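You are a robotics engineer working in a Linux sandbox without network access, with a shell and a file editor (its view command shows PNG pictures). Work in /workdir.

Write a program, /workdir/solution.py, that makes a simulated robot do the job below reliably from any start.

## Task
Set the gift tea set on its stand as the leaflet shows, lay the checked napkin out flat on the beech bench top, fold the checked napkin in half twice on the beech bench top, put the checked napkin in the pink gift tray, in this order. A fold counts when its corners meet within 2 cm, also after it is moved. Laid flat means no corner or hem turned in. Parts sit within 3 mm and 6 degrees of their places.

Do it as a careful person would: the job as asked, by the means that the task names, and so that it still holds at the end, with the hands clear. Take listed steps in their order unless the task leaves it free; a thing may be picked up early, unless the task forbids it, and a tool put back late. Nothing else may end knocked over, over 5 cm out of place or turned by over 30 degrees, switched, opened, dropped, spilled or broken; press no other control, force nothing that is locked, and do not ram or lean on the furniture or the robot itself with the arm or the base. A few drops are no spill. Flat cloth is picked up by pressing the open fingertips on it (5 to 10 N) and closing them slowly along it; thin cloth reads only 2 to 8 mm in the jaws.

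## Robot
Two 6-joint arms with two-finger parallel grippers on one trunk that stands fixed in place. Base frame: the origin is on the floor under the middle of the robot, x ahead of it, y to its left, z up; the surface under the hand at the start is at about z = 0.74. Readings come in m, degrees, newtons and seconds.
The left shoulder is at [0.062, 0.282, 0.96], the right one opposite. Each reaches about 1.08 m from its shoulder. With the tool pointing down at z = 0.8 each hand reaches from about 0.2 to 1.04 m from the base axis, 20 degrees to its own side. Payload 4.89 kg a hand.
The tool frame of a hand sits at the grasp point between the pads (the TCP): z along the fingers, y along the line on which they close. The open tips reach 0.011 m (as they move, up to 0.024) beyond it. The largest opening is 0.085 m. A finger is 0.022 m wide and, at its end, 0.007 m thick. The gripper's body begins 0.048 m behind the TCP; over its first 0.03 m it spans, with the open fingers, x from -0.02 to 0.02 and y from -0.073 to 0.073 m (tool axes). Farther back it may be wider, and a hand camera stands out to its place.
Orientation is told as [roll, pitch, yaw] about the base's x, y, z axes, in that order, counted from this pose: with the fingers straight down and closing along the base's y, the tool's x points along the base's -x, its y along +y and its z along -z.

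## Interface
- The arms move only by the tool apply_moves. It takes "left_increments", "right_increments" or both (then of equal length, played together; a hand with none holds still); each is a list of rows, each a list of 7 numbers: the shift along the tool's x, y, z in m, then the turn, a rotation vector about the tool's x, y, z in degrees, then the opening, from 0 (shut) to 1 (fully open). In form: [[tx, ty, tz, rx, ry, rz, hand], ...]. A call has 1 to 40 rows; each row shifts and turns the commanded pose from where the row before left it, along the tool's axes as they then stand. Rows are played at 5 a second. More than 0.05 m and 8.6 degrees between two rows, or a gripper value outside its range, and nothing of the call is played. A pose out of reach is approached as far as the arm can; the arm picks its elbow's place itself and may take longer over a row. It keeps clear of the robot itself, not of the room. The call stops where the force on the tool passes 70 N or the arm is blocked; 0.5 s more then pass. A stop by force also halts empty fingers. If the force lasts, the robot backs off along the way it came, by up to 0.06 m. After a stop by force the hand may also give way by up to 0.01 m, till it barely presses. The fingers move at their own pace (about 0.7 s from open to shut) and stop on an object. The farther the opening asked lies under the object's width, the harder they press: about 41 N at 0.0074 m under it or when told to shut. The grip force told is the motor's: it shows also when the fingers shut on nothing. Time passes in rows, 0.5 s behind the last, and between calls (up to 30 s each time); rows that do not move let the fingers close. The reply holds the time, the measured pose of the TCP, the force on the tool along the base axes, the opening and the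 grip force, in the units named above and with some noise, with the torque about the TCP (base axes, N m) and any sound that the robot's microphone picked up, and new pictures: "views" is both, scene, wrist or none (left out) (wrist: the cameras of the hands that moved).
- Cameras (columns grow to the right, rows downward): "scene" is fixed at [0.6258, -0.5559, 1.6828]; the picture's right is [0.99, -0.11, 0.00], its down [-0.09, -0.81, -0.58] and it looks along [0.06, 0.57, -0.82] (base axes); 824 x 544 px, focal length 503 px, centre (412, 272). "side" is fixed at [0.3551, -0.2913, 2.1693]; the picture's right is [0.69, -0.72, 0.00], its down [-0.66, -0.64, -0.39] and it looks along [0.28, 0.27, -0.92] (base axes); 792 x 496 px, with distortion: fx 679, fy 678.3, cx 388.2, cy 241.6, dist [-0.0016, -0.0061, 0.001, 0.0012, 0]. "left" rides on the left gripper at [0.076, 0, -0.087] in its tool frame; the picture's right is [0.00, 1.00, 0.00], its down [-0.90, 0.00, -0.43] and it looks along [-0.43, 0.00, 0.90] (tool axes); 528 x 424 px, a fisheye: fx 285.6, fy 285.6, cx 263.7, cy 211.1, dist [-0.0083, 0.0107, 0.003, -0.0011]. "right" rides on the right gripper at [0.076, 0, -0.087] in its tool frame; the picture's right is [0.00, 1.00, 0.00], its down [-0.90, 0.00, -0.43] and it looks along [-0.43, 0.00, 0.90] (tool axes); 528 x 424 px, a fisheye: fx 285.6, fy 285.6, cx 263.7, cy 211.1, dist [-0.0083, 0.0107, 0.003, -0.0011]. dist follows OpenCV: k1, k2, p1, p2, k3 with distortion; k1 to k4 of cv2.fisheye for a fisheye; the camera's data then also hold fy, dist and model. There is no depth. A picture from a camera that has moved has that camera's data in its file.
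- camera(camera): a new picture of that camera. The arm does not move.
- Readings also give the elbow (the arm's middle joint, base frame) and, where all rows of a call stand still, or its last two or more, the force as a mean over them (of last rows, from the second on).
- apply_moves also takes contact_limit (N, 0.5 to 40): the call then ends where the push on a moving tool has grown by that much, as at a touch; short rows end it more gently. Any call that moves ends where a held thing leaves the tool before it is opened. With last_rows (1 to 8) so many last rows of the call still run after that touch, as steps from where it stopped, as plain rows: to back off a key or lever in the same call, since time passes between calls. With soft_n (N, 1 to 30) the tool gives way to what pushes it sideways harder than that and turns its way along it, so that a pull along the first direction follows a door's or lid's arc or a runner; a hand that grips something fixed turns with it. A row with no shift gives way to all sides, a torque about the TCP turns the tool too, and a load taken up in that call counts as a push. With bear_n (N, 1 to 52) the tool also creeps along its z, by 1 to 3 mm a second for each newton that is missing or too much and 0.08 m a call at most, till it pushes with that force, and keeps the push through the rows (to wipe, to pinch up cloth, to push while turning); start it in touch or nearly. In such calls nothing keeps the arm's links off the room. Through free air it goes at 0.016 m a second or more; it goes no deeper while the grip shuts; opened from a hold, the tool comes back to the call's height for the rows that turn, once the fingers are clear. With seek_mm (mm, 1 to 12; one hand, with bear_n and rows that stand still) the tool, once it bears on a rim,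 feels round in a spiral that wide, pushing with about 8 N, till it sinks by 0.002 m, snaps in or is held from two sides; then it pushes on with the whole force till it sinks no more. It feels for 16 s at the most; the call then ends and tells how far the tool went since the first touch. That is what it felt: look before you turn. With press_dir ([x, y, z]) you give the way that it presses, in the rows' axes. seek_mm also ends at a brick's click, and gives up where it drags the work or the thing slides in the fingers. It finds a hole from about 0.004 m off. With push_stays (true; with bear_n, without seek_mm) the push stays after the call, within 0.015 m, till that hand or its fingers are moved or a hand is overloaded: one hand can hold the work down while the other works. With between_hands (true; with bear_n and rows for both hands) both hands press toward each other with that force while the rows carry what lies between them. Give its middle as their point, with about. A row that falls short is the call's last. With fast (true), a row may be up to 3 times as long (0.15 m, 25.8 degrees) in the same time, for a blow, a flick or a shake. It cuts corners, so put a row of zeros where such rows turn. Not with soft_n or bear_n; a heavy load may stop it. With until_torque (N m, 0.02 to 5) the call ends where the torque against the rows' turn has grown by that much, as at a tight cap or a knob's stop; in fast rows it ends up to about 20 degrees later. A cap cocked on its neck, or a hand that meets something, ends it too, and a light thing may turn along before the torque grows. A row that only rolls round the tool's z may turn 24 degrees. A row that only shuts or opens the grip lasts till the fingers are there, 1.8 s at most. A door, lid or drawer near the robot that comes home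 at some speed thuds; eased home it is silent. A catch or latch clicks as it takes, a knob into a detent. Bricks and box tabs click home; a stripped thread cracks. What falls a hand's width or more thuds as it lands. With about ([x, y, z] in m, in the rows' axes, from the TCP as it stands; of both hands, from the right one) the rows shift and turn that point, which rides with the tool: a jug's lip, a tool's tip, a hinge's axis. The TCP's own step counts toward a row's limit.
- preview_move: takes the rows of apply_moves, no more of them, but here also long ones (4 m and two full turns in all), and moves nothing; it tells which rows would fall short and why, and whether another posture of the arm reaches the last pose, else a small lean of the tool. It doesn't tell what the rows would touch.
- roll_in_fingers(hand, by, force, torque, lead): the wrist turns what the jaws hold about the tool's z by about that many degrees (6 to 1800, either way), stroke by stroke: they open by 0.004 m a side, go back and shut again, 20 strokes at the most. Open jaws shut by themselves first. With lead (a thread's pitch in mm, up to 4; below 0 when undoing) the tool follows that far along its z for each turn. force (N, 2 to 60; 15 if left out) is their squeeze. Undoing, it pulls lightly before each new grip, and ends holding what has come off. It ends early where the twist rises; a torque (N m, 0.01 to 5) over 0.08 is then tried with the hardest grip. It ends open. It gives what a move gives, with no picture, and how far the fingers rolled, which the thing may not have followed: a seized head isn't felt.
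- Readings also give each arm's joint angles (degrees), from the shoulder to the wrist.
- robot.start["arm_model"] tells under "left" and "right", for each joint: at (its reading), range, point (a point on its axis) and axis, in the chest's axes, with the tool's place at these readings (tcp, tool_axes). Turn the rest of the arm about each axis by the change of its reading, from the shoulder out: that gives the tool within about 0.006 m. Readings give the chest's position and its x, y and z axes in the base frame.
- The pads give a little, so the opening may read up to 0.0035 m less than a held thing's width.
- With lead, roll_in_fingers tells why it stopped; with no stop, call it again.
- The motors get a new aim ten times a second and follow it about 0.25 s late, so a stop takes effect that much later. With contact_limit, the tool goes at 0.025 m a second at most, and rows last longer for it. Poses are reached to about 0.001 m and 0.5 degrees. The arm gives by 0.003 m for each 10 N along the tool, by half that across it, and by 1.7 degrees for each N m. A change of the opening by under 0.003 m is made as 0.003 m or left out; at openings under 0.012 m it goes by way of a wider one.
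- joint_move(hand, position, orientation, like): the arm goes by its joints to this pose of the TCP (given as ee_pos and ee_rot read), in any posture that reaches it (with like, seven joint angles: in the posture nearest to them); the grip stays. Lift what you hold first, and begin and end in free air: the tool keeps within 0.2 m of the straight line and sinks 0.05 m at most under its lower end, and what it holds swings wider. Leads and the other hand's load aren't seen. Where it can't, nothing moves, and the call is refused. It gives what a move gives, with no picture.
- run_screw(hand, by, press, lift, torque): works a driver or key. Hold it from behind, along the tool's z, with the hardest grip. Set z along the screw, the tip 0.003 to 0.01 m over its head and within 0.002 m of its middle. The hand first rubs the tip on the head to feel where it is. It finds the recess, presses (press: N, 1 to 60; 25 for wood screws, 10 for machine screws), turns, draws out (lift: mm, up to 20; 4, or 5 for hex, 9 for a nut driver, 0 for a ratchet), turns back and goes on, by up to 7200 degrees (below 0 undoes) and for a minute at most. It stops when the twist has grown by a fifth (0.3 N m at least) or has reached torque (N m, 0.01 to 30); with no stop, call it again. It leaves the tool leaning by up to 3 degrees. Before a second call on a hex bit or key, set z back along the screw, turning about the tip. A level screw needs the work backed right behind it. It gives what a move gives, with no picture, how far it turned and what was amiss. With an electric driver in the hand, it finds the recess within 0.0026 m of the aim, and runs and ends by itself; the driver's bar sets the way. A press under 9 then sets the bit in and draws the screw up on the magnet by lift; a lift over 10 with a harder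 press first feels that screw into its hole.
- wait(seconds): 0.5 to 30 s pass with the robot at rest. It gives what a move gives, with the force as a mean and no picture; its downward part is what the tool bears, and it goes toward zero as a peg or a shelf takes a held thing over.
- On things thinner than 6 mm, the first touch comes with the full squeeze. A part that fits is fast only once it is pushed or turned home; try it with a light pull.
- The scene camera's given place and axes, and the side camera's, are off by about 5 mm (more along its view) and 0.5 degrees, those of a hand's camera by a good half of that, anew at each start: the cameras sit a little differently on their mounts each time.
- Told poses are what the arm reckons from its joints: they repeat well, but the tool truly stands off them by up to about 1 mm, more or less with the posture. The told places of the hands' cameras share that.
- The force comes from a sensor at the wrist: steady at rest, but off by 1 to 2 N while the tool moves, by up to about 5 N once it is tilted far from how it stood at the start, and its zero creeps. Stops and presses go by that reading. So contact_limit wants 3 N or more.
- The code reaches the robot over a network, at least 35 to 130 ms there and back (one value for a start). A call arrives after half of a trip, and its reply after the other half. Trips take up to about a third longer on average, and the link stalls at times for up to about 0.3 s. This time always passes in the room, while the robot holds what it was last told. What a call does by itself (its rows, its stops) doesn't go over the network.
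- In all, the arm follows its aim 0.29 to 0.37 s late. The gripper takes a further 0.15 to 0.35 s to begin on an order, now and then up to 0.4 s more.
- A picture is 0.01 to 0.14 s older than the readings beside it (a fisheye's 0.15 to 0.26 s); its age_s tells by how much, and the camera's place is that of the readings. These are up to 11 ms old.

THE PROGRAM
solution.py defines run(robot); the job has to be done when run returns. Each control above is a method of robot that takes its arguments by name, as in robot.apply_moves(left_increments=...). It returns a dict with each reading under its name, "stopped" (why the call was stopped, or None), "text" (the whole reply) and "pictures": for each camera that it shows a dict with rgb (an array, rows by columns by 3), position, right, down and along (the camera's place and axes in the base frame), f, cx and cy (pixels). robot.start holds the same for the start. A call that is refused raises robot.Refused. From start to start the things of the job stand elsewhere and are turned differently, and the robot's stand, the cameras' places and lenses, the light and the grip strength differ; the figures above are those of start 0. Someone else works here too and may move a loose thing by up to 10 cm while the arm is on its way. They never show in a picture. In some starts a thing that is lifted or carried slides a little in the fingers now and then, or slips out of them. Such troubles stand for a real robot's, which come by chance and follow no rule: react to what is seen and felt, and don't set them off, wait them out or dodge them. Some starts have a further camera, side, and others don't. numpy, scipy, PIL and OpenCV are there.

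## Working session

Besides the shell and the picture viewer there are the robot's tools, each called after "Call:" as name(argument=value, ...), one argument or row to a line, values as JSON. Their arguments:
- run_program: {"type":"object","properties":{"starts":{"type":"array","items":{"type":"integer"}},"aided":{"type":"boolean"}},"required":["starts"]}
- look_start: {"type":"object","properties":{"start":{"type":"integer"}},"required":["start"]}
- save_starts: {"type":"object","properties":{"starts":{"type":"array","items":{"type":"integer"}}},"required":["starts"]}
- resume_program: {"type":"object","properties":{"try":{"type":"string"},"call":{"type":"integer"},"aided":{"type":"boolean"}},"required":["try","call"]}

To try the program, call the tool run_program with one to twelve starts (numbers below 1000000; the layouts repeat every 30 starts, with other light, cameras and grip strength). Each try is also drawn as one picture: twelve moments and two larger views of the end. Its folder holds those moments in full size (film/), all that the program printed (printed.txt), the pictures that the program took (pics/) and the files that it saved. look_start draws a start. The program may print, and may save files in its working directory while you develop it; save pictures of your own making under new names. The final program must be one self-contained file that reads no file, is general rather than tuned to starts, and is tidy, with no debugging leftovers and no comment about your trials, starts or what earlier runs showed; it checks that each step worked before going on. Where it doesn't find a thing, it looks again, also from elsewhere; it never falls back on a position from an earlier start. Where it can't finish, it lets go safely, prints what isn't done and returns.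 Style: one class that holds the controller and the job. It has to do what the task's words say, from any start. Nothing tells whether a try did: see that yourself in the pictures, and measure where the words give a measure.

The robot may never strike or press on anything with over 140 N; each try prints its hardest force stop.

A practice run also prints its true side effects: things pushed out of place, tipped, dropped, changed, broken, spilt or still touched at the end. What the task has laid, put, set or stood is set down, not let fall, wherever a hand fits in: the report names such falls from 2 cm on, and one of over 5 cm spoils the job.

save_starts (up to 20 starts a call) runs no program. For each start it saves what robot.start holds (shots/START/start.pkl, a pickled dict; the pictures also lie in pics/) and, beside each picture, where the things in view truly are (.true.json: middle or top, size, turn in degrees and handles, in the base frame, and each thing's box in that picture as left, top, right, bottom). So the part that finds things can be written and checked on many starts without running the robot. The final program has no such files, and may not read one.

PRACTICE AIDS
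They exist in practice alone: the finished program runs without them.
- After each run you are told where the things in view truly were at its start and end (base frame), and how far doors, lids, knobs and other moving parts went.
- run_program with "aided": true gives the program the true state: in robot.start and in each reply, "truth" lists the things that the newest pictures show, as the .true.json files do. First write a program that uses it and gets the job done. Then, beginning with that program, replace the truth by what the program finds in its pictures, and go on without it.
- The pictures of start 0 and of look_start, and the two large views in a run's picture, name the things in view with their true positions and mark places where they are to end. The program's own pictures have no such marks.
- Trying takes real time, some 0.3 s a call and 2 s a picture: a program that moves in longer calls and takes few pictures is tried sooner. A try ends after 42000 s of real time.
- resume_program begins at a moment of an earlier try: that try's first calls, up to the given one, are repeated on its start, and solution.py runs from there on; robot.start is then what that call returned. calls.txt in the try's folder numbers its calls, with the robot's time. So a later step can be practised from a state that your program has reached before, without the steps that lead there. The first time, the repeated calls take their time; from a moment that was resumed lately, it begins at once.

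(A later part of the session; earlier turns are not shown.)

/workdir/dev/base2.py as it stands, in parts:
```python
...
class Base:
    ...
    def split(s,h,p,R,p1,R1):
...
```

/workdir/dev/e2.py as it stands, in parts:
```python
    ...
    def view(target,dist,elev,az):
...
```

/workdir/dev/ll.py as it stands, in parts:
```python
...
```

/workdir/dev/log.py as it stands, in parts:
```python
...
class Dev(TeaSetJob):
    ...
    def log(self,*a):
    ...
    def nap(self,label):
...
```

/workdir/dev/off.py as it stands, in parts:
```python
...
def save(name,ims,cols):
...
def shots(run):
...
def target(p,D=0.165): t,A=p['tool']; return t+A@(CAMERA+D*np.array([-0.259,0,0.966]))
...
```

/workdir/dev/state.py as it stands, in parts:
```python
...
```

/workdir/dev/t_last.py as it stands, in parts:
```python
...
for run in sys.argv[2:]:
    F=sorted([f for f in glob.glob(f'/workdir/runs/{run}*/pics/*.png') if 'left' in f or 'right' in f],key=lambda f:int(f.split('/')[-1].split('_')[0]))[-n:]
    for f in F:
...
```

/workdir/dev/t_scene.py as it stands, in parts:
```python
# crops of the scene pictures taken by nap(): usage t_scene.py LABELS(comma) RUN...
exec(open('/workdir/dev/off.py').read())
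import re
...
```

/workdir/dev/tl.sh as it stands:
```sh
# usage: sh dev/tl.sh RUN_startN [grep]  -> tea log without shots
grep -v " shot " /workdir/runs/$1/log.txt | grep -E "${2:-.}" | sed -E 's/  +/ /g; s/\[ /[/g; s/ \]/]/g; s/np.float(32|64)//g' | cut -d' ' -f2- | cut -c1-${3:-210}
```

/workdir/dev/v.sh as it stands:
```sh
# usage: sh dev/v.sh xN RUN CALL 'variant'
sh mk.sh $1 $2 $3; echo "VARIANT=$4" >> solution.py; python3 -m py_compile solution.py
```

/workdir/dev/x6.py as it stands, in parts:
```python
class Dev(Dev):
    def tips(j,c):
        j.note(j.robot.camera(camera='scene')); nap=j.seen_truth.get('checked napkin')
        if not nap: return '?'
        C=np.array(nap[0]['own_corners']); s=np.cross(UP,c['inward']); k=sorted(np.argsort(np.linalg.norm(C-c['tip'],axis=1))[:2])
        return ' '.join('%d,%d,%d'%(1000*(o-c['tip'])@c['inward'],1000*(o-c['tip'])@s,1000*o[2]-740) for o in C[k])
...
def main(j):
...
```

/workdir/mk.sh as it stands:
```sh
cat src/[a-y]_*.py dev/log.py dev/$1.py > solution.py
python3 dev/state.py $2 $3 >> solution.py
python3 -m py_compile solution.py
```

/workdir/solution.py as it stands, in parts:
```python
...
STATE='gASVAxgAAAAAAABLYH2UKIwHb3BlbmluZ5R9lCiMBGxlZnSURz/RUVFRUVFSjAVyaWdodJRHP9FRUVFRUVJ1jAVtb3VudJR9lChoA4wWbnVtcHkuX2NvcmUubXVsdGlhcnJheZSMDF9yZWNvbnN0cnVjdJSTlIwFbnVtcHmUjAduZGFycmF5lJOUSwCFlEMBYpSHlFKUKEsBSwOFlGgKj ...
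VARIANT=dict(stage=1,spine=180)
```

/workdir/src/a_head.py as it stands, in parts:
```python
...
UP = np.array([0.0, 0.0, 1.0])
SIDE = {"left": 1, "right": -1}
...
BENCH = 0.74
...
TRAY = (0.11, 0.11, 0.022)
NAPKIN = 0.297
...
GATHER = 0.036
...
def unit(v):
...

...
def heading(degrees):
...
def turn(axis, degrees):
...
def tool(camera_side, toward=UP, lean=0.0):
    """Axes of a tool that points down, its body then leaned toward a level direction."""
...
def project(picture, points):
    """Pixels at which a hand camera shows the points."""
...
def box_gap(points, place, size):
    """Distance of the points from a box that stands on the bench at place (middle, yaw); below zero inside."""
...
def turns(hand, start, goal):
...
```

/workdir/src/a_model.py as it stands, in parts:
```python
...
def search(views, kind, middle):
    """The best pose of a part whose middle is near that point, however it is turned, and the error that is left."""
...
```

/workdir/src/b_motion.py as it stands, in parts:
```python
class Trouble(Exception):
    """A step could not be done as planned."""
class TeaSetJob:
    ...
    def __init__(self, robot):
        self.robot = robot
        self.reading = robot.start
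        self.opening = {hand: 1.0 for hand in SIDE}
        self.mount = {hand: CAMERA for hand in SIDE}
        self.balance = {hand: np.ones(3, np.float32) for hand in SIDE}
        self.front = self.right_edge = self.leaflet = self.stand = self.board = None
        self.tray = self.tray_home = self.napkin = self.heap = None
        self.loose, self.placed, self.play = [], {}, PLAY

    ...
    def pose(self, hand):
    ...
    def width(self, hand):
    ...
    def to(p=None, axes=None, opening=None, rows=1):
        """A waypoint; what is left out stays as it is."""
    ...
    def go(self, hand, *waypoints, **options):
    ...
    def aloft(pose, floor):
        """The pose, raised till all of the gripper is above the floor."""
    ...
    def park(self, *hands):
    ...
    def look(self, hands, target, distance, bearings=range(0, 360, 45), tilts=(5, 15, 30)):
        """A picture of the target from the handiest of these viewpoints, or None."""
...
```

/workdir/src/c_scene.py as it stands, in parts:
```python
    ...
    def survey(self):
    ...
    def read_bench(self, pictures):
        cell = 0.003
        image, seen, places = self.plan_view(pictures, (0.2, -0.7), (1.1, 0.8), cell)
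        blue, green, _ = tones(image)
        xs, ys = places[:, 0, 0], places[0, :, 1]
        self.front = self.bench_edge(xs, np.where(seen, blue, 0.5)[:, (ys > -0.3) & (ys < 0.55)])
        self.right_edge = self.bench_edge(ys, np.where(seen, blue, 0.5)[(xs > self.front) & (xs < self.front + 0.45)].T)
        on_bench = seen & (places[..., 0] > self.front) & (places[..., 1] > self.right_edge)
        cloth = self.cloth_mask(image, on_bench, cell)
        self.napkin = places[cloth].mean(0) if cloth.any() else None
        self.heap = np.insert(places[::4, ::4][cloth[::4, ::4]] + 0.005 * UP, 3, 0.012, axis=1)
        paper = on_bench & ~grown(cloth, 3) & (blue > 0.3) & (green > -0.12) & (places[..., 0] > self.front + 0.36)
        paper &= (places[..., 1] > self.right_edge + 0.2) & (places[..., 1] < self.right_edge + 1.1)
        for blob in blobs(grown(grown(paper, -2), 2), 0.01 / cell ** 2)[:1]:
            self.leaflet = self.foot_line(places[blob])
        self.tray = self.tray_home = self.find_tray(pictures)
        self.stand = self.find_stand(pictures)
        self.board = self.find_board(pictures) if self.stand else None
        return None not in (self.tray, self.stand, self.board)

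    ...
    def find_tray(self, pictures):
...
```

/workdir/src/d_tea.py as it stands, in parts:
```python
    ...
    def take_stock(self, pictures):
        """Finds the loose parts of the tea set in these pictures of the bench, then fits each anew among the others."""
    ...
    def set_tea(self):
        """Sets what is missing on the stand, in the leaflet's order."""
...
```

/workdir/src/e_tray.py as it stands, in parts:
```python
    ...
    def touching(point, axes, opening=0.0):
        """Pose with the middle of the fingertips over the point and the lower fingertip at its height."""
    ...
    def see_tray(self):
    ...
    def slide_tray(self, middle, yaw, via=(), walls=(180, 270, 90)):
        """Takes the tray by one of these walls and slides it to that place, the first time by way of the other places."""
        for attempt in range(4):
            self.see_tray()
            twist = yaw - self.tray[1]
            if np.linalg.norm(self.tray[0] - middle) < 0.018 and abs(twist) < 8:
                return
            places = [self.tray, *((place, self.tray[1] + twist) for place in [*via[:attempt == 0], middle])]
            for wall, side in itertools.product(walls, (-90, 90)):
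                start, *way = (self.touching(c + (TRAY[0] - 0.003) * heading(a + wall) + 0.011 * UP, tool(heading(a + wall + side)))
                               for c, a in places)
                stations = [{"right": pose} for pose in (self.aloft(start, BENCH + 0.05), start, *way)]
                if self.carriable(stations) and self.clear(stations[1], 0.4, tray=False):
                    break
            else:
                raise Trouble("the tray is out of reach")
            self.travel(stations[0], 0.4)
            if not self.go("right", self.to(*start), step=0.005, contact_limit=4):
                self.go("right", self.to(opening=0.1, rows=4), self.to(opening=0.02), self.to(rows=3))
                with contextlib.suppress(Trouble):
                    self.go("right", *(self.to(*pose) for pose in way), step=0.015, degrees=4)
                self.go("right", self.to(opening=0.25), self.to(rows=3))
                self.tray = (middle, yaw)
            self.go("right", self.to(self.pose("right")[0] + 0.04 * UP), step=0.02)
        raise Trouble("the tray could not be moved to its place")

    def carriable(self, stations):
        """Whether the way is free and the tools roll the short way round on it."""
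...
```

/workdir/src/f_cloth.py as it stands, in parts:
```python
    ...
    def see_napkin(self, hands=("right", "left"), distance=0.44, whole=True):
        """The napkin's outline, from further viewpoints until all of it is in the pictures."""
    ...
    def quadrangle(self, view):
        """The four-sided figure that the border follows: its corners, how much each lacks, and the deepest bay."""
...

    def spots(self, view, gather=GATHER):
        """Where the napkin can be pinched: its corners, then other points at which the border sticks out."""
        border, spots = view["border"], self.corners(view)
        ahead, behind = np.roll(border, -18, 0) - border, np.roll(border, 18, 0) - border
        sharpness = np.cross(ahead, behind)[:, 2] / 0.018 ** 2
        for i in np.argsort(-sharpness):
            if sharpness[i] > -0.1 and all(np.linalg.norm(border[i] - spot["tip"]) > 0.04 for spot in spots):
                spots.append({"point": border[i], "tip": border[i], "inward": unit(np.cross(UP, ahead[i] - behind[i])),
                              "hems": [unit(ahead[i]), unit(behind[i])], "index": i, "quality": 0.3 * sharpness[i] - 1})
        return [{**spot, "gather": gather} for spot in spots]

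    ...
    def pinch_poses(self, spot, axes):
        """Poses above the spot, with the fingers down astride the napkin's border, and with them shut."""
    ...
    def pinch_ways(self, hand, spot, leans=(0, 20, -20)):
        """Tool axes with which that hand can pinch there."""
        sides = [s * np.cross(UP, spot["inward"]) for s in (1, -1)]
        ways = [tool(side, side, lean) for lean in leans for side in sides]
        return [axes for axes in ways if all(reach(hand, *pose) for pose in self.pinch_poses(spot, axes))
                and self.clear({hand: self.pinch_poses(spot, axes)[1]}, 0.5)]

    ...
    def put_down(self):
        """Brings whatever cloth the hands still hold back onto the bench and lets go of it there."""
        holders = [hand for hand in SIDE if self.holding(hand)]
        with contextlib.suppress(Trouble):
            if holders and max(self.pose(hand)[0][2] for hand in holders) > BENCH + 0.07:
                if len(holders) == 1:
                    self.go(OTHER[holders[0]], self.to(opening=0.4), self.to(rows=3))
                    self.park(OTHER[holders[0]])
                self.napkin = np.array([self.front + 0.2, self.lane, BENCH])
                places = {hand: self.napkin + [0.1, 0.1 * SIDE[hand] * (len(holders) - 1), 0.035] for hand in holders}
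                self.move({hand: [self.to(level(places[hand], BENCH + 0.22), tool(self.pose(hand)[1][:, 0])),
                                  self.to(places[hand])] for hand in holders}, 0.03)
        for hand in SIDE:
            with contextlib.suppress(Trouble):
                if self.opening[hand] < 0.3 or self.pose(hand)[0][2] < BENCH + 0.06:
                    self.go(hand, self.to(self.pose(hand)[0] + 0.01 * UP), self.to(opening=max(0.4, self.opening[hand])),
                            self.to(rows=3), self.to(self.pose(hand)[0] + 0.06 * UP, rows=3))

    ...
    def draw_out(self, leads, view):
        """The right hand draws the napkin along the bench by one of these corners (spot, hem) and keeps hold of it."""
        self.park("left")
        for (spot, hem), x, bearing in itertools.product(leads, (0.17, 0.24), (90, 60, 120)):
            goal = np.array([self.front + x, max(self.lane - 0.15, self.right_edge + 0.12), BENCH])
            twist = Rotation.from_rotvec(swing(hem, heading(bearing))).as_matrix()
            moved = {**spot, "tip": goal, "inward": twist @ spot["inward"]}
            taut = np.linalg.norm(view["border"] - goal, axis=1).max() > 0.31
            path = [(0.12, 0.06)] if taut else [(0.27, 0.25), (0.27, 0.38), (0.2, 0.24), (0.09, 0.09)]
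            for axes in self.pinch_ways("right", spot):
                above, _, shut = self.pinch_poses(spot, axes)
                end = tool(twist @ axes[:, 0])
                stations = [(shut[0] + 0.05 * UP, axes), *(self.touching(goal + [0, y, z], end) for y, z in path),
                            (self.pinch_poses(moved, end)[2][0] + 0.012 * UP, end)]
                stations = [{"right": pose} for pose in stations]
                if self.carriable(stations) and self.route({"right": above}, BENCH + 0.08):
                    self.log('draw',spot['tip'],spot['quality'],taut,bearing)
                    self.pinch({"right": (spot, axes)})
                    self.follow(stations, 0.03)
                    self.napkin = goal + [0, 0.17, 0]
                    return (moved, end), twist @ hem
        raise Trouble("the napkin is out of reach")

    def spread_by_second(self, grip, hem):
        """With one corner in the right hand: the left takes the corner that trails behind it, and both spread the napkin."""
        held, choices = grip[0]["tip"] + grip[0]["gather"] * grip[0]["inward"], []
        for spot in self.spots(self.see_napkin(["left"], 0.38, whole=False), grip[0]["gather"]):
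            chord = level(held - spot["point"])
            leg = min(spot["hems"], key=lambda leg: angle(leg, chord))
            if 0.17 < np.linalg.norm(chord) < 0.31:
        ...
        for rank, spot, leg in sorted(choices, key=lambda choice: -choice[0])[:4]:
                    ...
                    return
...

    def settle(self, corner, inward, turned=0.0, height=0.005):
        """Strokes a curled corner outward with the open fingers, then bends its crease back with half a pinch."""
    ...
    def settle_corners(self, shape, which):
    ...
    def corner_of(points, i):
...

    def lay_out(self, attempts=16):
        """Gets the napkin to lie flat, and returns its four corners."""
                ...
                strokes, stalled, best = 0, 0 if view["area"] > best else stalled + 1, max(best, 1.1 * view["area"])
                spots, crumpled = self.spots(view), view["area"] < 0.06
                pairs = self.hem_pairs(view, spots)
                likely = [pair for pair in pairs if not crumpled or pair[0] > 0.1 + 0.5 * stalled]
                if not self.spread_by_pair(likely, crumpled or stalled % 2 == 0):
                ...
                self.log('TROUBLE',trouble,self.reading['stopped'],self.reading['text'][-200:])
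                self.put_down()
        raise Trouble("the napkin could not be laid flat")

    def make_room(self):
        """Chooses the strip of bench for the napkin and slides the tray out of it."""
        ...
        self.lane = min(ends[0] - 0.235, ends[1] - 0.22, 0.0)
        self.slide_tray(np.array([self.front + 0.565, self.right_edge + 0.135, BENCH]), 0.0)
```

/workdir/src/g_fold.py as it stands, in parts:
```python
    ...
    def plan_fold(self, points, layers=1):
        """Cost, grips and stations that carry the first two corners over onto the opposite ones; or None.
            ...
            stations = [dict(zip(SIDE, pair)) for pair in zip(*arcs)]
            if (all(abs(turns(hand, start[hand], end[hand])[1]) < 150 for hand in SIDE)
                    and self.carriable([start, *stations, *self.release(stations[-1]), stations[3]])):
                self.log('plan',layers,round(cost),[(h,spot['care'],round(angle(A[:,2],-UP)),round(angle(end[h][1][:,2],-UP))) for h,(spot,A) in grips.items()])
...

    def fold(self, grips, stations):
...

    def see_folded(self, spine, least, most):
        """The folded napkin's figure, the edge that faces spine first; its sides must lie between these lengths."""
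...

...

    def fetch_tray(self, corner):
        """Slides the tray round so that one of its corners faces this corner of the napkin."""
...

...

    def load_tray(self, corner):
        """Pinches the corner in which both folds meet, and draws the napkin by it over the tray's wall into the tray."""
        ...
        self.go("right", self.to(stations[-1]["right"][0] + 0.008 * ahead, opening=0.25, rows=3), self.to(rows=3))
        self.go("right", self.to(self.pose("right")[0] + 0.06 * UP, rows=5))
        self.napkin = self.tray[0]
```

View /workdir/v/sc.png

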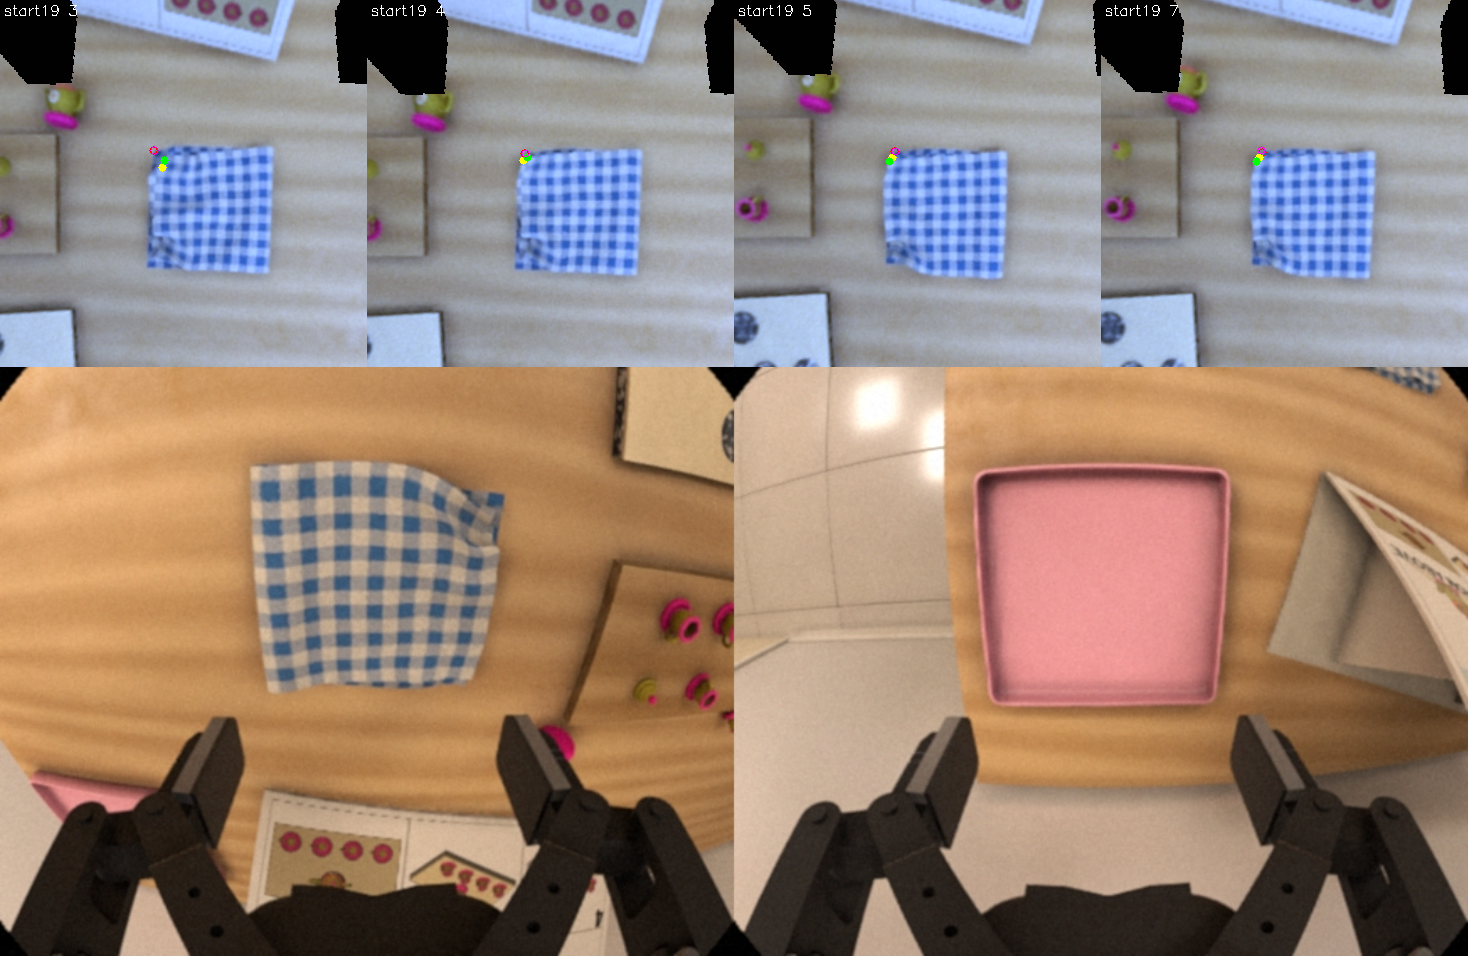

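```bash
cd /workdir && cat dev/t_plan6.py dev/sim.py dev/off.py; sed -n 1,25p dev/t_plan2.py; grep -B3 -A14 Traceback runs/052_start1/log.txt | cut -c1-200 | tail -22
```

```text
exec(open('dev/t_plan2.py').read().split('def f(n)')[0])
def f(n):
    j=layout(n); L=[]; j.log=lambda *a:L.append(a[3]) if a[0]=='plan' else None
    c=np.array([j.front+0.195,j.lane,BENCH]); t=time.time(); o=''
    P=np.array([c+0.148*np.array([u,v,0]) for u,v in ((-1,1),(-1,-1),(1,-1),(1,1))])
    for e in (0,2):
        C=np.roll(P,-e,0); H=np.vstack([(C[:2]+C[:1:-1])/2,C[2:]]); a=j.plan_fold(C); b=j.plan_fold(j.right_first(H),2)
        o+=' %s %s/%s %s'%('NRFL'[e],a and round(a[0]),b and round(b[0]),b and ''.join('%s%s%d>%d'%(h[0],'SK'[c>1],x,y) for h,c,x,y in L[-1]))
    return '%2d %.2f %s %.0fs'%(n,j.front,o,time.time()-t)
with Pool(2) as pool:
    print('\n'.join(pool.imap(f,range(30))))
# kinematic dry run: a robot that only moves, and shows the saved pictures of a run
exec(open('dev/off.py').read())
class Dry:
    class Refused(Exception): pass
    def __init__(s,reading): s.start=dict(reading); s.r=dict(reading); s.r['stopped']=None; s.r['text']=''
    def camera(s,camera): return {'pictures':{camera:None}}
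    def apply_moves(s,**k):
        for h in SIDE:
            if h+'_increments' in k:
                p=np.array(s.r[h+'_ee_pos']); A=Rotation.from_euler('xyz',s.r[h+'_ee_rot'],degrees=True).as_matrix()@np.diag([-1.,1,-1])
                for row in k[h+'_increments']:
                    assert np.linalg.norm(row[:3])<=0.05 and np.linalg.norm(row[3:6])<=8.6
                    p=p+A@row[:3]; A=A@Rotation.from_rotvec(row[3:6],degrees=True).as_matrix()
                    if not arm(h,p,A): print('UNREACH',h,p)
                s.r[h+'_ee_pos']=p; s.r[h+'_ee_rot']=Rotation.from_matrix(A@np.diag([-1.,1,-1])).as_euler('xyz',degrees=True); s.r[h+'_opening']=max(0.002,row[6]*0.085)
        return dict(s.r)
import pickle,sys,glob,json
src=''.join(open(f).read() for f in sorted(glob.glob('/workdir/src/[a-y]_*.py')))
exec(compile(src,'all','exec'))
class Fake:
    def __init__(s,start): s.start=start
def job(i): return TeaSetJob(Fake(pickle.load(open(f'/workdir/shots/{i}/start.pkl','rb'))))
def save(name,ims,cols):
    ims=[np.clip(i,0,255).astype(np.uint8) if i.ndim==3 else np.dstack([np.clip(i,0,255).astype(np.uint8)]*3) for i in ims]
    h=max(i.shape[0] for i in ims); w=max(i.shape[1] for i in ims); W=np.zeros((h*((len(ims)+cols-1)//cols),w*cols,3),np.uint8)
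    for k,i in enumerate(ims): W[k//cols*h:k//cols*h+i.shape[0],k%cols*w:k%cols*w+i.shape[1]]=i
    cv2.imwrite('/workdir/v/'+name+'.png',W[...,::-1])
def shots(run):
    S=pickle.load(open(f'/workdir/runs/{run}/shots.pkl','rb')); j=TeaSetJob(Fake(S[0]['reading'])); out=[]
    for s in S:
        j.reading=s['reading']; j.mount[s['hand']]=s['mount'] if not isinstance(s['mount'],tuple) else j.mount[s['hand']]; j.balance[s['hand']]=s.get('balance',np.ones(3,np.float32)); raw={**s['raw'],'rgb':cv2.imdecode(s['raw']['rgb'],1)}
        p=j.develop(s['hand'],raw); p.update(tag=s['tag'],truth=s['truth'],by=s.get('by'),reading=s['reading']); p['told']=np.array(raw['position']); out.append(p)
        if len(out)==4 and isinstance(s['mount'],tuple):
            for h in SIDE:
                if [q for q in out if q['hand']==h]: j.calibrate([q for q in out if q['hand']==h])
    return j,out
R21=['021_start%d'%i for i in (0,3,4,7,8,11,19,24,25,22)]
def target(p,D=0.165): t,A=p['tool']; return t+A@(CAMERA+D*np.array([-0.259,0,0.966]))
def crop(p,c,r=50,s=2):
    u,v=project(p,np.array(c,float)); return cv2.resize(cv2.getRectSubPix(p['rgb'],(2*r,2*r),(float(u),float(v))),None,fx=s,fy=s,interpolation=cv2.INTER_CUBIC)
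exec(open('dev/sim.py').read())
from multiprocessing import Pool
import time
def layout(n):
    run=sorted(glob.glob(f'/workdir/runs/04[1-4]_start{n}'))[-1]
    S=pickle.load(open(run+'/states.pkl','rb')); st=pickle.loads(S[max(S)])
    start=pickle.load(open('/workdir/shots/0/start.pkl','rb'))
    j=TeaSetJob(Dry(start)); j.__dict__.update({k:st[k] for k in ('front','right_edge','leaflet','stand','board','tray','tray_home')})
    j.log=lambda *a:None; j.nap=lambda *a:None
    j.slide_tray=lambda m,y:setattr(j,'tray',(m,y)); j.make_room(); j.park('left','right'); return j
def f(n):
    j=layout(n); c=np.array([j.front+0.2,j.lane,BENCH]); t=time.time()
    P=np.array([c+0.148*np.array([u,v,0]) for u,v in ((-1,1),(-1,-1),(1,-1),(1,1))]); out=[]
    for e in range(4):
        C=np.roll(P,-e,0); H=np.vstack([(C[:2]+C[:1:-1])/2,C[2:]]); a=j.plan_first_fold(C); b=j.plan_second_fold(H)
        out.append('%s %4s/%-4s'%('NRFL'[e],round(a[0]) if a else '-',round(b[0]) if b else '-'))
    return '%2d front %.2f lane %.2f  %s  %.0fs'%(n,j.front,j.lane,' '.join(out),time.time()-t)
if __name__=='__main__':
  with Pool(2) as pool:
    for l in pool.imap(f,range(30)): print(l)
303.2 #132 second plan 45 [20, 30]
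303.2 #133 NAP before [[514, -244, 3], [523, -240, 2], [500, 38, 6], [499, 36, 1]] [5, 10, 277, 279, 280, 282] 0.49
303.2 #133 REL before -287,3,3 -284,12,2 -5,11,6 -7,10,1 max 10 top 28
308.0 #134 Traceback (most recent call last):  File "solution.py", line 1835, in run    try: main(j)         ~~~~^^^  File "solution.py", line 1847, in main    j.fold_second(P)    ~~~~~~~~~~~~~^^^  Fi
```

```bash
cd /workdir && grep -h -E "TROUBLE|Trouble:" runs/04[5-9]_*/log.txt runs/05*/log.txt | sed -E 's/^[0-9.]+ #[0-9]+ //; s/.*(in [a-z_]+) .*(in [a-z_]+) .*(in [a-z_]+) .*Trouble:/\1 \2 \3:/' | cut -c1-130 | sort | uniq -c | sort -rn | head -20; python3 dev/ll.py 052 053
```

```text
      5 in run in main in see_folded: the napkin's edges do not meet
      4 in main in lay_out in could: the napkin could not be laid flat
      3 in smooth in go in move: a move was stopped: stopped in row 4 (left hand): the held thing left the tool; the commanded pose is now
      2 in load_tray in pinch in is: the napkin is not where it was seen
      2 TROUBLE the napkin is not where it was seen None
      1 in smooth in go in move: a move was stopped: stopped in row 4 (right hand): the held thing left the tool; the commanded pose is no
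      1 in smooth in go in move: a move was stopped: stopped in row 3 (right hand): the held thing left the tool; the commanded pose is no
      1 in smooth in go in move: a move was stopped: stopped in row 3 (left hand): the held thing left the tool; the commanded pose is now
      1 in load_tray in lay_down in move: the right hand fell short of its place
      1 in load_tray in gather_at in move: the right hand fell short of its place
      1 in load_tray in gather_at in move: the left hand fell short of its place
      1 in fold_second in gather_at in travel: no free way for the arm
      1 in fold_first in follow in move: a move was stopped: stopped in row 6 (right hand): the held thing left the tool; the commanded po
      1 TROUBLE the napkin was not found None ut the tool's z of: [160.0, -190.0]right joints allow a turn about the tool's z of: [150.0, 
      1 TROUBLE the napkin is not where it was seen None right_elbow: [0.093, -0.405, 1.383]right joints allow a turn about the tool's z o
      1 TROUBLE the napkin is not where it was seen None ight_elbow: [0.101, -0.4009, 1.383]right joints allow a turn about the tool's z o
      1 TROUBLE the napkin is not where it was seen None ght_elbow: [0.121, -0.3921, 1.3801]right joints allow a turn about the tool's z o
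      1 TROUBLE the left hand fell short of its place None t joints allow a turn about the tool's z of: [170.0, -180.0]chest position: [0.
      1 TROUBLE no second corner is in reach None t_elbow: [0.2241, -0.41, 1.352]left joints allow a turn about the tool's z of: [210.0, -
      1 TROUBLE no second corner is in reach None t_elbow: [0.223, -0.409, 1.353]left joints allow a turn about the tool's z of: [130.0, -
052_start1 |35 d s g269 |57 p g262 |95 |96 |95 FLAT@240
052_start10 |31 d s g259 |94 |94 |94 |94 p g270 |94 |95 FLAT@248
052_start11 |30 d s g245 !move |94 |94 p !pinch |94 |94 p g246 |94 |96 |97 FLAT@311
052_start14 |31 d !pinch |31 d s g270 |54 p g262 |96 |96 FLAT@216
052_start16 |27 d s !move |23 d s g228 |49 d s g270 |57 d s g254 |95 |94 p g270 |95 |96 |96 |96 p g262 |95 |96 FLAT@551
052_start17 |26 d s g194 |77 p g254 |95 |96 FLAT@203
052_start18 |32 d s g265 |94 |94 |94 |94 p g254 |95 |95 FLAT@261
052_start20 |29 d s g246 |95 |95 p g270 |96 |96 FLAT@221
052_start3 |26 d s g238 |79 p g254 |95 |96 FLAT@197
052_start4 |30 d !pinch |31 d s g230 |89 p g262 |96 |95 FLAT@211
052_start6 |31 d s g270 |50 p g254 |96 |96 FLAT@195
052_start8 |22 d s !move |33 d s g270 |47 d s g262 |93 p g254 |94 |96 |95 |95 p g262 |94 |94 p g246 |94 |95 !left
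053_start15 |34 d s g180 |63 p g262 |96 |96 FLAT@197
053_start19 |26 d s g271 |92 p g270 |96 |97 FLAT@209
053_start21 |29 d s g270 |42 d s g207 |45 d s g230 |46 d s g270 |44 d s g161 |41 d s g234 |37 d s g270 |43 d s g246 |94 |95 FLAT@639
053_start23 |27 d s g179 |42 p g243 |93 |95 FLAT@182
053_start25 |28 d s g262 |93 |93 |94 |94 p g254 |95 |97 FLAT@261
053_start26 |27 d s g216 |77 p g262 |94 |94 FLAT@184
053_start27 |28 d s g265 |48 p g254 |91 p g254 |96 |96 FLAT@267
053_start29 |26 d !secon |21 d s g243 |49 d s g251 |95 |95 FLAT@269
053_start6 |31 d !move |34 d s g262 |93 p g254 |94 |96 FLAT@226
053_start9 |28 d s g262 |95 |95 FLAT@135
```

```bash
cd /workdir && sed -n '/def take_stock/,/def /p;/def set_tea/,$p' src/d_tea.py; cat dev/m6.py; python3 - <<'E'
import glob,re,ast
for d in sorted(glob.glob('/workdir/runs/05[23]_start*')):
    L=open(d+'/log.txt').read().split('\n'); 
    for i,l in enumerate(L):
        if 'NAP settled' in l or 'NAP released ' in l:
            m=re.search(r'NAP (\w+) (\[\[.*\]\]) (\[.*\])',l); D=ast.literal_eval(m[3])[:2]
            f=next((x for x in L[i:i+8] if ' folded ' in x),'')
            if m[1]=='settled': print(d[-11:],D,[round(1000*float(x)) for x in re.findall(r'0\.\d*',f.split('folded')[-1])])
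E
```

```text
    def take_stock(self, pictures):
        """Finds the loose parts of the tea set in these pictures of the bench, then fits each anew among the others."""
        cell, self.loose, spots = 0.003, [], []
        low, high = (self.front - 0.01, self.right_edge), (self.front + 0.55, self.right_edge + 1.25)
        image, seen, places = self.plan_view(pictures, low, high, cell, BENCH + 0.022)
        coloured = seen & (np.abs(marks(image, 0.5)) > 0.5) & (self.leaflet_gap(places) > 0.01)
        coloured &= box_gap(places, self.tray, TRAY) > 0.01
        while len(self.loose) < 8:
            for part in self.parts():
                coloured &= np.linalg.norm((places - middle_of(*part))[..., :2], axis=-1) > RADIUS[part[0]] + 0.006
            share = cv2.GaussianBlur(coloured.astype(np.float32), (0, 0), 0.012 / cell)
            if share.max() < 0.15:
                break
            spot = places[np.unravel_index(share.argmax(), share.shape)]
            coloured &= np.linalg.norm(places - spot, axis=-1) > 0.02
            spots += [spot] * self.identify(pictures, spot)
        for spot in spots:
            self.loose.pop(0)
            self.identify(pictures, spot)

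    def identify(self, pictures, spot):
    def set_tea(self):
        """Sets what is missing on the stand, in the leaflet's order."""
        for _ in range(3):
            self.check_tea()
            if len(self.placed) == len(ORDER):
                return
            for slot in range(len(ORDER)):
                if slot not in self.placed:
                    self.set_part(slot)
def main(j):
    if not STATE:
        P=j.survey(); j.take_stock(P)
        for part in j.loose: j.log('stock',part[0],j.told(*part))
    j.set_tea(); j.park('left')
/052_start1 [5, 10] [297, 149, 297, 144, 5, 5, 14, 11, 6]
052_start10 [4, 9] [300, 146, 293, 148, 5, 4, 10, 12, 3]
052_start11 [4, 8] [300, 145, 295, 148, 5, 4, 8, 12, 2]
052_start14 [10, 13] [297, 146, 295, 147, 3, 2, 7, 13, 2]
052_start16 [7, 10] [298, 147, 298, 150, 6, 2, 14, 8, 3]
052_start17 [2, 9] [295, 146, 295, 147, 4, 4, 10, 11, 3]
052_start18 [12, 13] [299, 148, 293, 153, 2, 3, 9, 11, 2]
052_start20 [4, 7] [296, 148, 299, 146, 4, 2, 13, 13, 2]
/052_start3 [5, 7] [298, 146, 298, 149, 3, 2, 9, 10, 2]
/052_start4 [5, 7] [296, 148, 292, 147, 3, 5, 10, 17, 4]
/052_start6 [6, 7] [298, 148, 296, 146, 4, 2, 11, 9, 5]
053_start19 [4, 5] [297, 149, 298, 144, 3, 2, 11, 7, 2]
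053_start21 [9, 9] [297, 146, 300, 150, 3, 4, 8, 10, 3]
053_start23 [5, 8] [300, 147, 290, 146, 5, 3, 6, 9, 2]
053_start25 [3, 4] [300, 149, 298, 146, 2, 2, 14, 11, 3]
053_start26 [4, 7] [297, 146, 297, 151, 3, 0, 10, 16, 1]
053_start27 [1, 3] [297, 148, 297, 146, 3, 4, 13, 9, 3]
053_start29 [4, 11] [296, 146, 296, 147, 5, 2, 11, 10, 3]
/053_start6 [9, 10] [296, 147, 296, 148, 4, 3, 11, 8, 2]
/053_start9 [12, 22] [295, 153, 299, 148, 0, 1, 13, 12, 2]
```

```bash
cd /workdir && python3 - <<'E'
import re
def sub(f,a,b):
    s=open(f).read(); assert s.count(a)==1,(f,a,s.count(a)); open(f,'w').write(s.replace(a,b))
f='src/f_cloth.py'
sub(f,'def spots(self, view, gather=GATHER):','def spots(self, view):')
sub(f,'return [{**spot, "gather": gather} for spot in spots]','return [{**spot, "gather": GATHER} for spot in spots]')
sub(f,'self.see_napkin(["left"], 0.38, whole=False), grip[0]["gather"]):','self.see_napkin(["left"], 0.38, whole=False)):')
sub(f,'''        """Tool axes with which that hand can pinch there."""
        sides = [s * np.cross(UP, spot["inward"]) for s in (1, -1)]
        ways = [tool(side, side, lean) for lean in leans for side in sides]
''','''        """Tool axes with which that hand can pinch there; to peel off a top layer, the outer finger stands lower."""
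        sides = [s * np.cross(UP, spot["inward"]) for s in (1, -1)]
        ways = [turn(sides[1], 10 * self.peeling) @ tool(side, side, lean) for lean in leans for side in sides]
''')
sub(f,'def lay_out(self, attempts=16):','def lay_out(self, attempts=24):')
sub(f,'''                spots, crumpled = self.spots(view), view["area"] < 0.06
''','''                spots, crumpled = self.spots(view), view["area"] < 0.06
                self.peeling = crumpled and stalled % 2 == 1
''')
sub(f,'''                self.put_down()
        raise Trouble("the napkin could not be laid flat")''','''                self.put_down()
            finally:
                self.peeling = False
        raise Trouble("the napkin could not be laid flat")''')
sub(f,'''        self.slide_tray(np.array([self.front + 0.565''','''        self.park("left")
        self.slide_tray(np.array([self.front + 0.565''')
f='src/b_motion.py'
sub(f,'''        self.tray = self.tray_home = self.napkin = self.heap = None
''','''        self.tray = self.tray_home = self.napkin = self.heap = self.spine = None
        self.peeling = False
''')
sub('src/c_scene.py','self.tray = self.tray_home = self.find_tray(pictures)','self.tray = self.find_tray(pictures)')
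f='src/e_tray.py'
sub(f,'''                with contextlib.suppress(Trouble):
                    self.go("right", *(self.to(*pose) for pose in way), step=0.015, degrees=4)
                self.go("right", self.to(opening=0.25), self.to(rows=3))
                self.tray = (middle, yaw)
''','''                self.log('tray grip',self.width('right'),self.reading['right_gripper_force'])
                if self.reading["right_gripper_force"] > 3:
                    self.tray_home, self.tray = self.tray_home or self.tray, (middle, yaw)
                    with contextlib.suppress(Trouble):
                        self.go("right", *(self.to(*pose) for pose in way), step=0.015, degrees=4)
                self.go("right", self.to(opening=0.25), self.to(rows=3))
''')
E
grep -n "tilt" dev/x6.py | head; grep -n "via" src/*.py; grep -h -o '"\?right_gripper_force.\{12\}' -r runs/054_start19/calls.txt | head -3; sed -n '45,56p' runs/054_start19/calls.txt | cut -c1-200
```

```text
7:    def trial(j,c,name,outer,inner,tilt,force=7):
10:            A=tool(side*np.cross(UP,inward),-inward,tilt); down=j.touching(level(c['tip']+(outer+half)*inward,BENCH+0.004),A,op)
src/e_tray.py:26:    def slide_tray(self, middle, yaw, via=(), walls=(180, 270, 90)):
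src/e_tray.py:33:            places = [self.tray, *((place, self.tray[1] + twist) for place in [*via[:attempt == 0], middle])]
45 90.2 s apply_moves
46 91.3 s apply_moves
47 92.8 s apply_moves
48 93.7 s apply_moves
49 95.2 s apply_moves
50 96.1 s apply_moves
51 97.6 s apply_moves
52 100.2 s apply_moves
53 104.7 s apply_moves
54 109.0 s apply_moves
55 112.7 s apply_moves
56 115.7 s apply_moves
```

```bash
cd /workdir && python3 - <<'E'
def sub(f,a,b):
    s=open(f).read(); assert s.count(a)==1,(f,a,s.count(a)); open(f,'w').write(s.replace(a,b))
f='src/e_tray.py'
sub(f,'''yaw, via=(), walls=(180, 270, 90)):
        """Takes the tray by one of these walls and slides it to that place, the first time by way of the other places."""''','''yaw, walls=(180, 270, 90)):
        """Takes the tray by one of these walls and slides it to that place; notes where it stood when first taken."""''')
sub(f,'''            twist = yaw - self.tray[1]
            if np.linalg.norm(self.tray[0] - middle) < 0.018 and abs(twist) < 8:
                return
            places = [self.tray, *((place, self.tray[1] + twist) for place in [*via[:attempt == 0], middle])]
''','''            if np.linalg.norm(self.tray[0] - middle) < 0.018 and abs(yaw - self.tray[1]) < 8:
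                return
''')
sub(f,'''                start, *way = (self.touching(c + (TRAY[0] - 0.003) * heading(a + wall) + 0.011 * UP, tool(heading(a + wall + side)))
                               for c, a in places)
                stations = [{"right": pose} for pose in (self.aloft(start, BENCH + 0.05), start, *way)]''','''                start, end = (self.touching(c + (TRAY[0] - 0.003) * heading(a + wall) + 0.011 * UP, tool(heading(a + wall + side)))
                              for c, a in (self.tray, (middle, yaw)))
                stations = [{"right": pose} for pose in (self.aloft(start, BENCH + 0.05), start, end)]''')
sub(f,'self.go("right", *(self.to(*pose) for pose in way), step=0.015, degrees=4)','self.go("right", self.to(*end), step=0.015, degrees=4)')
sub(f,'for attempt in range(4):\n            self.see_tray()','for _ in range(5):\n            self.see_tray()')
f='src/g_fold.py'
s=open(f).read()
a=s.index('    def see_folded'); b=s.index('    def fetch_tray')
s=s[:a]+'''    def see_folded(self, sides, slack):
        """The folded napkin's figure, the edge with the first fold first; it must have about these sides."""
        shape = self.quadrangle(self.see_napkin())
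        if shape:
            first = np.argmax((shape["points"] + np.roll(shape["points"], -1, 0)) @ self.spine)
            shape.update({key: np.roll(shape[key], -first, 0) for key in ("points", "lack", "sides")})
        self.log('folded',shape and (shape['sides'],shape['lack'],round(shape['bay'],4)))
        if not shape or np.abs(shape["sides"] - NAPKIN * np.tile(sides, 2)).max() > slack:
            raise Trouble("the napkin's edges do not meet")
        return shape

    @staticmethod
    def right_first(points):
        """Corners of the once folded napkin (the fold's ends first) in the order for folding its right end to the left."""
        return points[[2, 1, 0, 3] if points[1, 1] < points[0, 1] else [3, 0, 1, 2]]

    def fold_first(self):
        """Lays the napkin out and folds it in half, toward the robot or away from it."""
        points, options = self.lay_out(), []
        self.log('flat',points); self.frame=None; self.nap('flat')
        for corners in sorted((np.roll(points, -edge, 0) for edge in range(4)), key=lambda c: (c[0] - c[3])[0])[::3]:
            halved = np.vstack([(corners[:2] + corners[:1:-1]) / 2, corners[2:]])
            plan = self.plan_fold(corners)
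            after = plan and self.plan_fold(self.right_first(halved), 2)
            options += [(plan[0] + after[0], *plan[1:], halved)] if after else []
        if not options:
            raise Trouble("the arms do not reach for the folds")
        _, grips, stations, halved = min(options, key=lambda option: option[0])
        self.fold(grips, stations)
        self.nap('released')
        self.napkin, self.spine = halved.mean(0), unit(halved[0] - halved[3])

    def fold_second(self):
        """Folds the right end of the once folded napkin onto the left one."""
        self.settle_corners(self.see_folded((1, 0.5), 0.03), (2, 3))
        points = self.right_first(self.see_folded((1, 0.5), 0.013)["points"])
        plan = self.plan_fold(points, 2)
        if plan is None:
            raise Trouble("the arms do not reach for the second fold")
        self.frame=(points[3],unit(points[3]-points[0]),unit(points[2]-points[3])); self.nap('before')
        self.fold(*plan[1:])
        self.nap('released2')
        self.napkin = (points.mean(0) + points[2:].mean(0)) / 2
        self.look(['right'],self.napkin,0.22,(90,135,45),tilts=(35,25,15))
        for _ in range(2):
            points = self.see_folded((0.5, 0.5), 0.03)["points"]
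            stack = 2 + points[2:, 1].argmax()
            self.settle(points[stack], self.corner_of(points, stack)["inward"], 0.016, 0.007)
            self.nap('smoothed')

    def apex(self):
        """The corner of the twice folded napkin in which both folds meet."""
        points = self.see_folded((0.5, 0.5), 0.02)["points"]
        return self.corner_of(points, points[:2, 1].argmin())

'''+s[b:]
s=s.replace('''        self.go("right", self.to(self.pose("right")[0] + 0.06 * UP, rows=5))
        self.napkin = self.tray[0]
''','''        self.go("right", self.to(self.pose("right")[0] + 0.06 * UP, rows=5))
        self.napkin = self.tray[0]

    def in_tray(self):
        """Whether all of the napkin lies within the tray's walls."""
        border = self.see_napkin()["border"]
        self.see_tray()
        self.log('in tray',box_gap(border, self.tray, TRAY).max(), np.abs((border - self.tray[0]) @ turn(UP, self.tray[1]))[:, :2].max())
        return np.abs((border - self.tray[0]) @ turn(UP, self.tray[1]))[:, :2].max() < TRAY[0]

    def put_in_tray(self):
        self.fetch_tray(self.apex())
        self.look(['right'],self.napkin,0.22,(90,135,45),tilts=(35,25,15))
        self.load_tray(self.apex())
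        self.nap('loaded')
        self.see_folded((0.5, 0.5), 0.02)
        if not self.in_tray():
            raise Trouble("the napkin does not lie in the tray")
''')
s=s.replace('''            if (all(abs(turns(hand, start[hand], end[hand])[1]) < 150 for hand in SIDE)
                    and self.carriable([start, *stations,''','''            above = {hand: self.aloft(self.pinch_poses(*grips[hand])[0], BENCH + 0.08) for hand in SIDE}
            if (all(abs(turns(hand, start[hand], end[hand])[1]) < 150 for hand in SIDE)
                    and self.carriable([above, start, *stations,''')
open(f,'w').write(s)
open('src/h_job.py','w').write('''
    # ------------------------------------------------------------------ the job

    def pack_napkin(self):
        """Folds the napkin and puts it into the tray. A step that fails is repeated once; then all is begun anew."""
        steps, done, failures = (self.make_room, self.fold_first, self.fold_second, self.put_in_tray), 0, []
        while done < len(steps):
            try:
                steps[done]()
                done += 1
            except Trouble as trouble:
                self.log('TROUBLE step',done,trouble)
                self.put_down()
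                if len(failures) == 10:
                    raise
                failures.append(done)
                done = 0 if failures[-2:] == [done, done] else done
''')
open('dev/m7.py','w').write('''def main(j):
    V=globals().get('VARIANT',{})
    if not STATE:
        P=j.survey()
        if V.get('tea',1): j.take_stock(P); j.set_tea()
    j.tag='cloth'
    j.pack_napkin(); j.park('left')
    j.slide_tray(*j.tray_home,walls=(270,90,180)); j.nap('end')
    if V.get('tea',1): j.tag=''; j.heap=j.heap[:0]; j.set_tea()
    j.park('left','right')
''')
E
sh mk.sh m7; grep -n "heap" src/*.py | cut -c1-170; sed -n '/def check_tea/,/def set_tea/p' src/d_tea.py
```

```text
src/b_motion.py:15:        self.tray = self.tray_home = self.napkin = self.heap = self.spine = None
src/c_scene.py:45:        self.heap = np.insert(places[::4, ::4][cloth[::4, ::4]] + 0.005 * UP, 3, 0.012, axis=1)
src/d_tea.py:157:                             for some, play in ((balls, 0), (balls, self.play), (self.heap, self.play)))
src/d_tea.py:170:        things = np.vstack([self.heap, self.obstacles()])[:, :3]
src/d_tea.py:200:                       gripper_gap(np.vstack([others, self.heap]), p[None], axes[None], (width + self.play) / JAWS)[0]) < 0.008:
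    def check_tea(self):
        """Looks at the stand and keeps as placed only the parts that still sit in their places."""
        pictures = self.see_stand()
        for slot in sorted(self.placed):
            was = joined(self.stand_frame(), self.placed.pop(slot))
            if ORDER[slot] != "lid" or 0 in self.placed:
                pose = self.examine(pictures, ORDER[slot], was)
                if pose is not None and self.off_place(slot, pose) < 0.9:
                    self.placed[slot] = within(self.stand_frame(), was)

    def set_tea(self):
```

```bash
cd /workdir && cat > dev/m8.py <<'E'
def main(j):
    V=VARIANT; j.tag='cloth'
    if j.spine is None: j.spine=heading(V['spine'])
    for name in V['steps']: getattr(j,name)()
    if V.get('home'): j.park('left'); j.slide_tray(*j.tray_home,walls=(270,90,180)); j.nap('end')
E
sh dev/v.sh m8 046_start19 96 "dict(spine=180,steps=['fold_second','put_in_tray'],home=1)" && echo ok
```

```text
ok
```

Call:
resume_program(
  try="046_start19",
  call=96,
  aided=true,
)

```text
start 19: the program ran to its end; ended at 422 s after 89 calls; force stops 0; side effects: none; picture: runs/055_start19/film.png
truly, at the start (base frame, m): tea set stand middle [0.37, 0.16, 0.747], turned -87.0 degrees; gift teapot middle [0.672, 0.07, 0.756], turned 71.0 degrees; coiled teapot lid middle [0.602, 0.143, 0.759], turned -90.0 degrees; gift teacup middle [0.601, 0.212, 0.764], turned -160.0 degrees; gift teacup middle [0.533, 0.206, 0.764], turned -1.0 degrees; gift teacup middle [0.651, 0.316, 0.758], turned -141.0 degrees; gift teacup middle [0.534, 0.142, 0.764], turned -44.0 degrees; checked napkin middle [0.527, -0.059, 0.76], its own corners [[0.471, -0.066, 0.741], [0.57, -0.075, 0.741], [0.639, -0.041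, 0.741], [0.446, 0.038, 0.741]], 28% lying open; beech bench top top [0.68, 0.095, 0.74], turned -90.0 degrees; tray top [0.482, -0.384, 0.744], turned -82.0 degrees; board of tea things middle [0.57, 0.195, 0.746], turned -90.0 degrees; tea set leaflet middle [0.872, 0.0, 0.873], turned -104.0 degrees; pink gift tray middle [0.482, -0.384, 0.751], turned -82.0 degrees
truly, at the end (base frame, m): tea set stand middle [0.37, 0.16, 0.747], turned -87.0 degrees; gift teapot middle [0.673, 0.072, 0.756], turned 81.0 degrees; coiled teapot lid middle [0.602, 0.143, 0.759], turned -90.0 degrees; gift teacup middle [0.601, 0.212, 0.764], turned -160.0 degrees; gift teacup middle [0.533, 0.206, 0.764], turned -1.0 degrees; gift teacup middle [0.651, 0.316, 0.758], turned -141.0 degrees; gift teacup middle [0.534, 0.142, 0.764], turned -44.0 degrees; checked napkin middle [0.5, -0.403, 0.747], its own corners [[0.569, -0.347, 0.746], [0.574, -0.347, 0.751], [0.578, -0.355, 0.752], [0.572, -0.347, 0.745]], 26% lying open; beech bench top top [0.68, 0.095, 0.74], turned -90.0 degrees; tray top [0.482, -0.388, 0.744], turned -82.0 degrees; pink gift tray middle [0.482, -0.388, 0.751], turned -82.0 degrees; board of tea things middle [0.57, 0.195, 0.746], turned -90.0 degrees
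```

```bash
cd /workdir && R=$(ls runs | tail -1); echo $R; sh dev/tl.sh $R 'REL|plan|TROUBLE|Trace|Error|pinched|folded|line|tray' 200 | grep -v NAP
```

```text
055_start19
#99 folded (([0.297 , 0.1448, 0.294 , 0.1498]), ([0.004 , 0.0019, 0.0102, 0.0113]), 0.0018)
#110 folded (([0.2977, 0.1454, 0.2934, 0.1489]), ([0.0038, 0.0016, 0.0085, 0.0111]), 0.0018)
#110 plan 2 72 [('left', 1, 42, 52), ('right', 4, 0, 45)]
#111 REL before -5,6,1 -287,-3,1 -284,-1,1 -8,6,1 max 4 top 11
#117 pinched {'left': 0.002, 'right': 0.0032}
#120 REL released2 -11,13,2 -24,18,21 -25,15,16 -13,13,1 max 24 top 27
#125 folded (([0.1541, 0.1482, 0.1399, 0.1555]), ([0.0167, 0.0017, 0.001 , 0.0142]), 0.0051)
#131 REL smoothed -14,16,1 -11,5,8 -17,-2,9 -17,15,0 max 21 top 24
#134 folded (([0.1478, 0.1519, 0.1478, 0.1614]), ([0.0115, 0.0024, 0.0025, 0.0136]), 0.0047)
#140 REL smoothed -14,14,1 -11,5,4 -16,-1,4 -16,13,0 max 16 top 24
#143 folded (([0.1482, 0.1518, 0.1479, 0.1617]), ([0.0122, 0.0032, 0.0017, 0.0146]), 0.0051)
#148 tray grip 0.004 20.5
#157 folded (([0.1481, 0.1534, 0.1474, 0.1596]), ([0.0119, 0.0034, 0.0029, 0.0131]), 0.0051)
#162 pinched {'right': 0.004}
#163 REL pinched 1,6,1 2,-1,5 -3,-9,5 0,4,0 max 16 top 30
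#165 REL drawn 1,4,6 1,0,11 -4,-5,12 1,1,5 max 13 top 28
#168 REL loaded 1,5,6 1,0,11 -4,-6,12 1,1,5 max 14 top 28
#170 folded (([0.1493, 0.1432, 0.1506, 0.1569]), ([0.0134, 0.0071, 0.0046, 0.0117]), 0.0018)
#174 in tray -0.0002580077921232188 0.10974199220787678
#179 tray grip 0.004 20.9
#185 REL end 2,4,6 1,0,11 -6,-4,12 2,1,5 max 13 top 28
```

```bash
cd /workdir && cat > dev/t_close.py <<'E'
# close looks after the second fold and the last look at the tray: usage t_close.py RUN...
exec(open('/workdir/dev/off.py').read())
import os
ims=[]
for run in sys.argv[1:]:
  for d in sorted(glob.glob(f'/workdir/runs/{run}*')):
    r=d.split('/')[-1]; j,P=shots(r)
    sel=[p for p in P if p['by'] and p['by'][0]=='look' and p['by'][1] in('fold_second','put_in_tray')][-2:]+[p for p in P if p['by'] and p['by'][1]=='see_tray'][-1:]
    for k,p in enumerate(sel):
        n=p['truth'].get('checked napkin'); c=np.array(n[0]['centre']) if n else target(p,0.3)
        u,v=project(p,c); R=150 if k<2 else 120
        im=cv2.getRectSubPix(p['rgb']/p['rgb'].mean((0,1))*[150,135,125],(2*R,2*R),(float(u),float(v))) if 0 else cv2.getRectSubPix(p['rgb'].astype(np.float32),(2*R,2*R),(float(u),float(v)))
        im=np.ascontiguousarray(np.clip(im*200/np.percentile(im,95),0,255).astype(np.uint8))
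        if n:
            for o in n[0]['own_corners']:
                a,b=project(p,np.array(o)); cv2.circle(im,(int(a-u+R),int(b-v+R)),2,(255,0,0),-1)
        im=cv2.resize(im,(250,250),interpolation=cv2.INTER_AREA); cv2.putText(im,r[-7:],(3,15),0,0.5,(255,255,255)); ims.append(im)
    ims+=[np.zeros((250,250,3))]*(-len(ims)%3)
save('sc',ims,6)
E
OMP_NUM_THREADS=1 python3 dev/t_close.py 055
```

```text
(no output)
```

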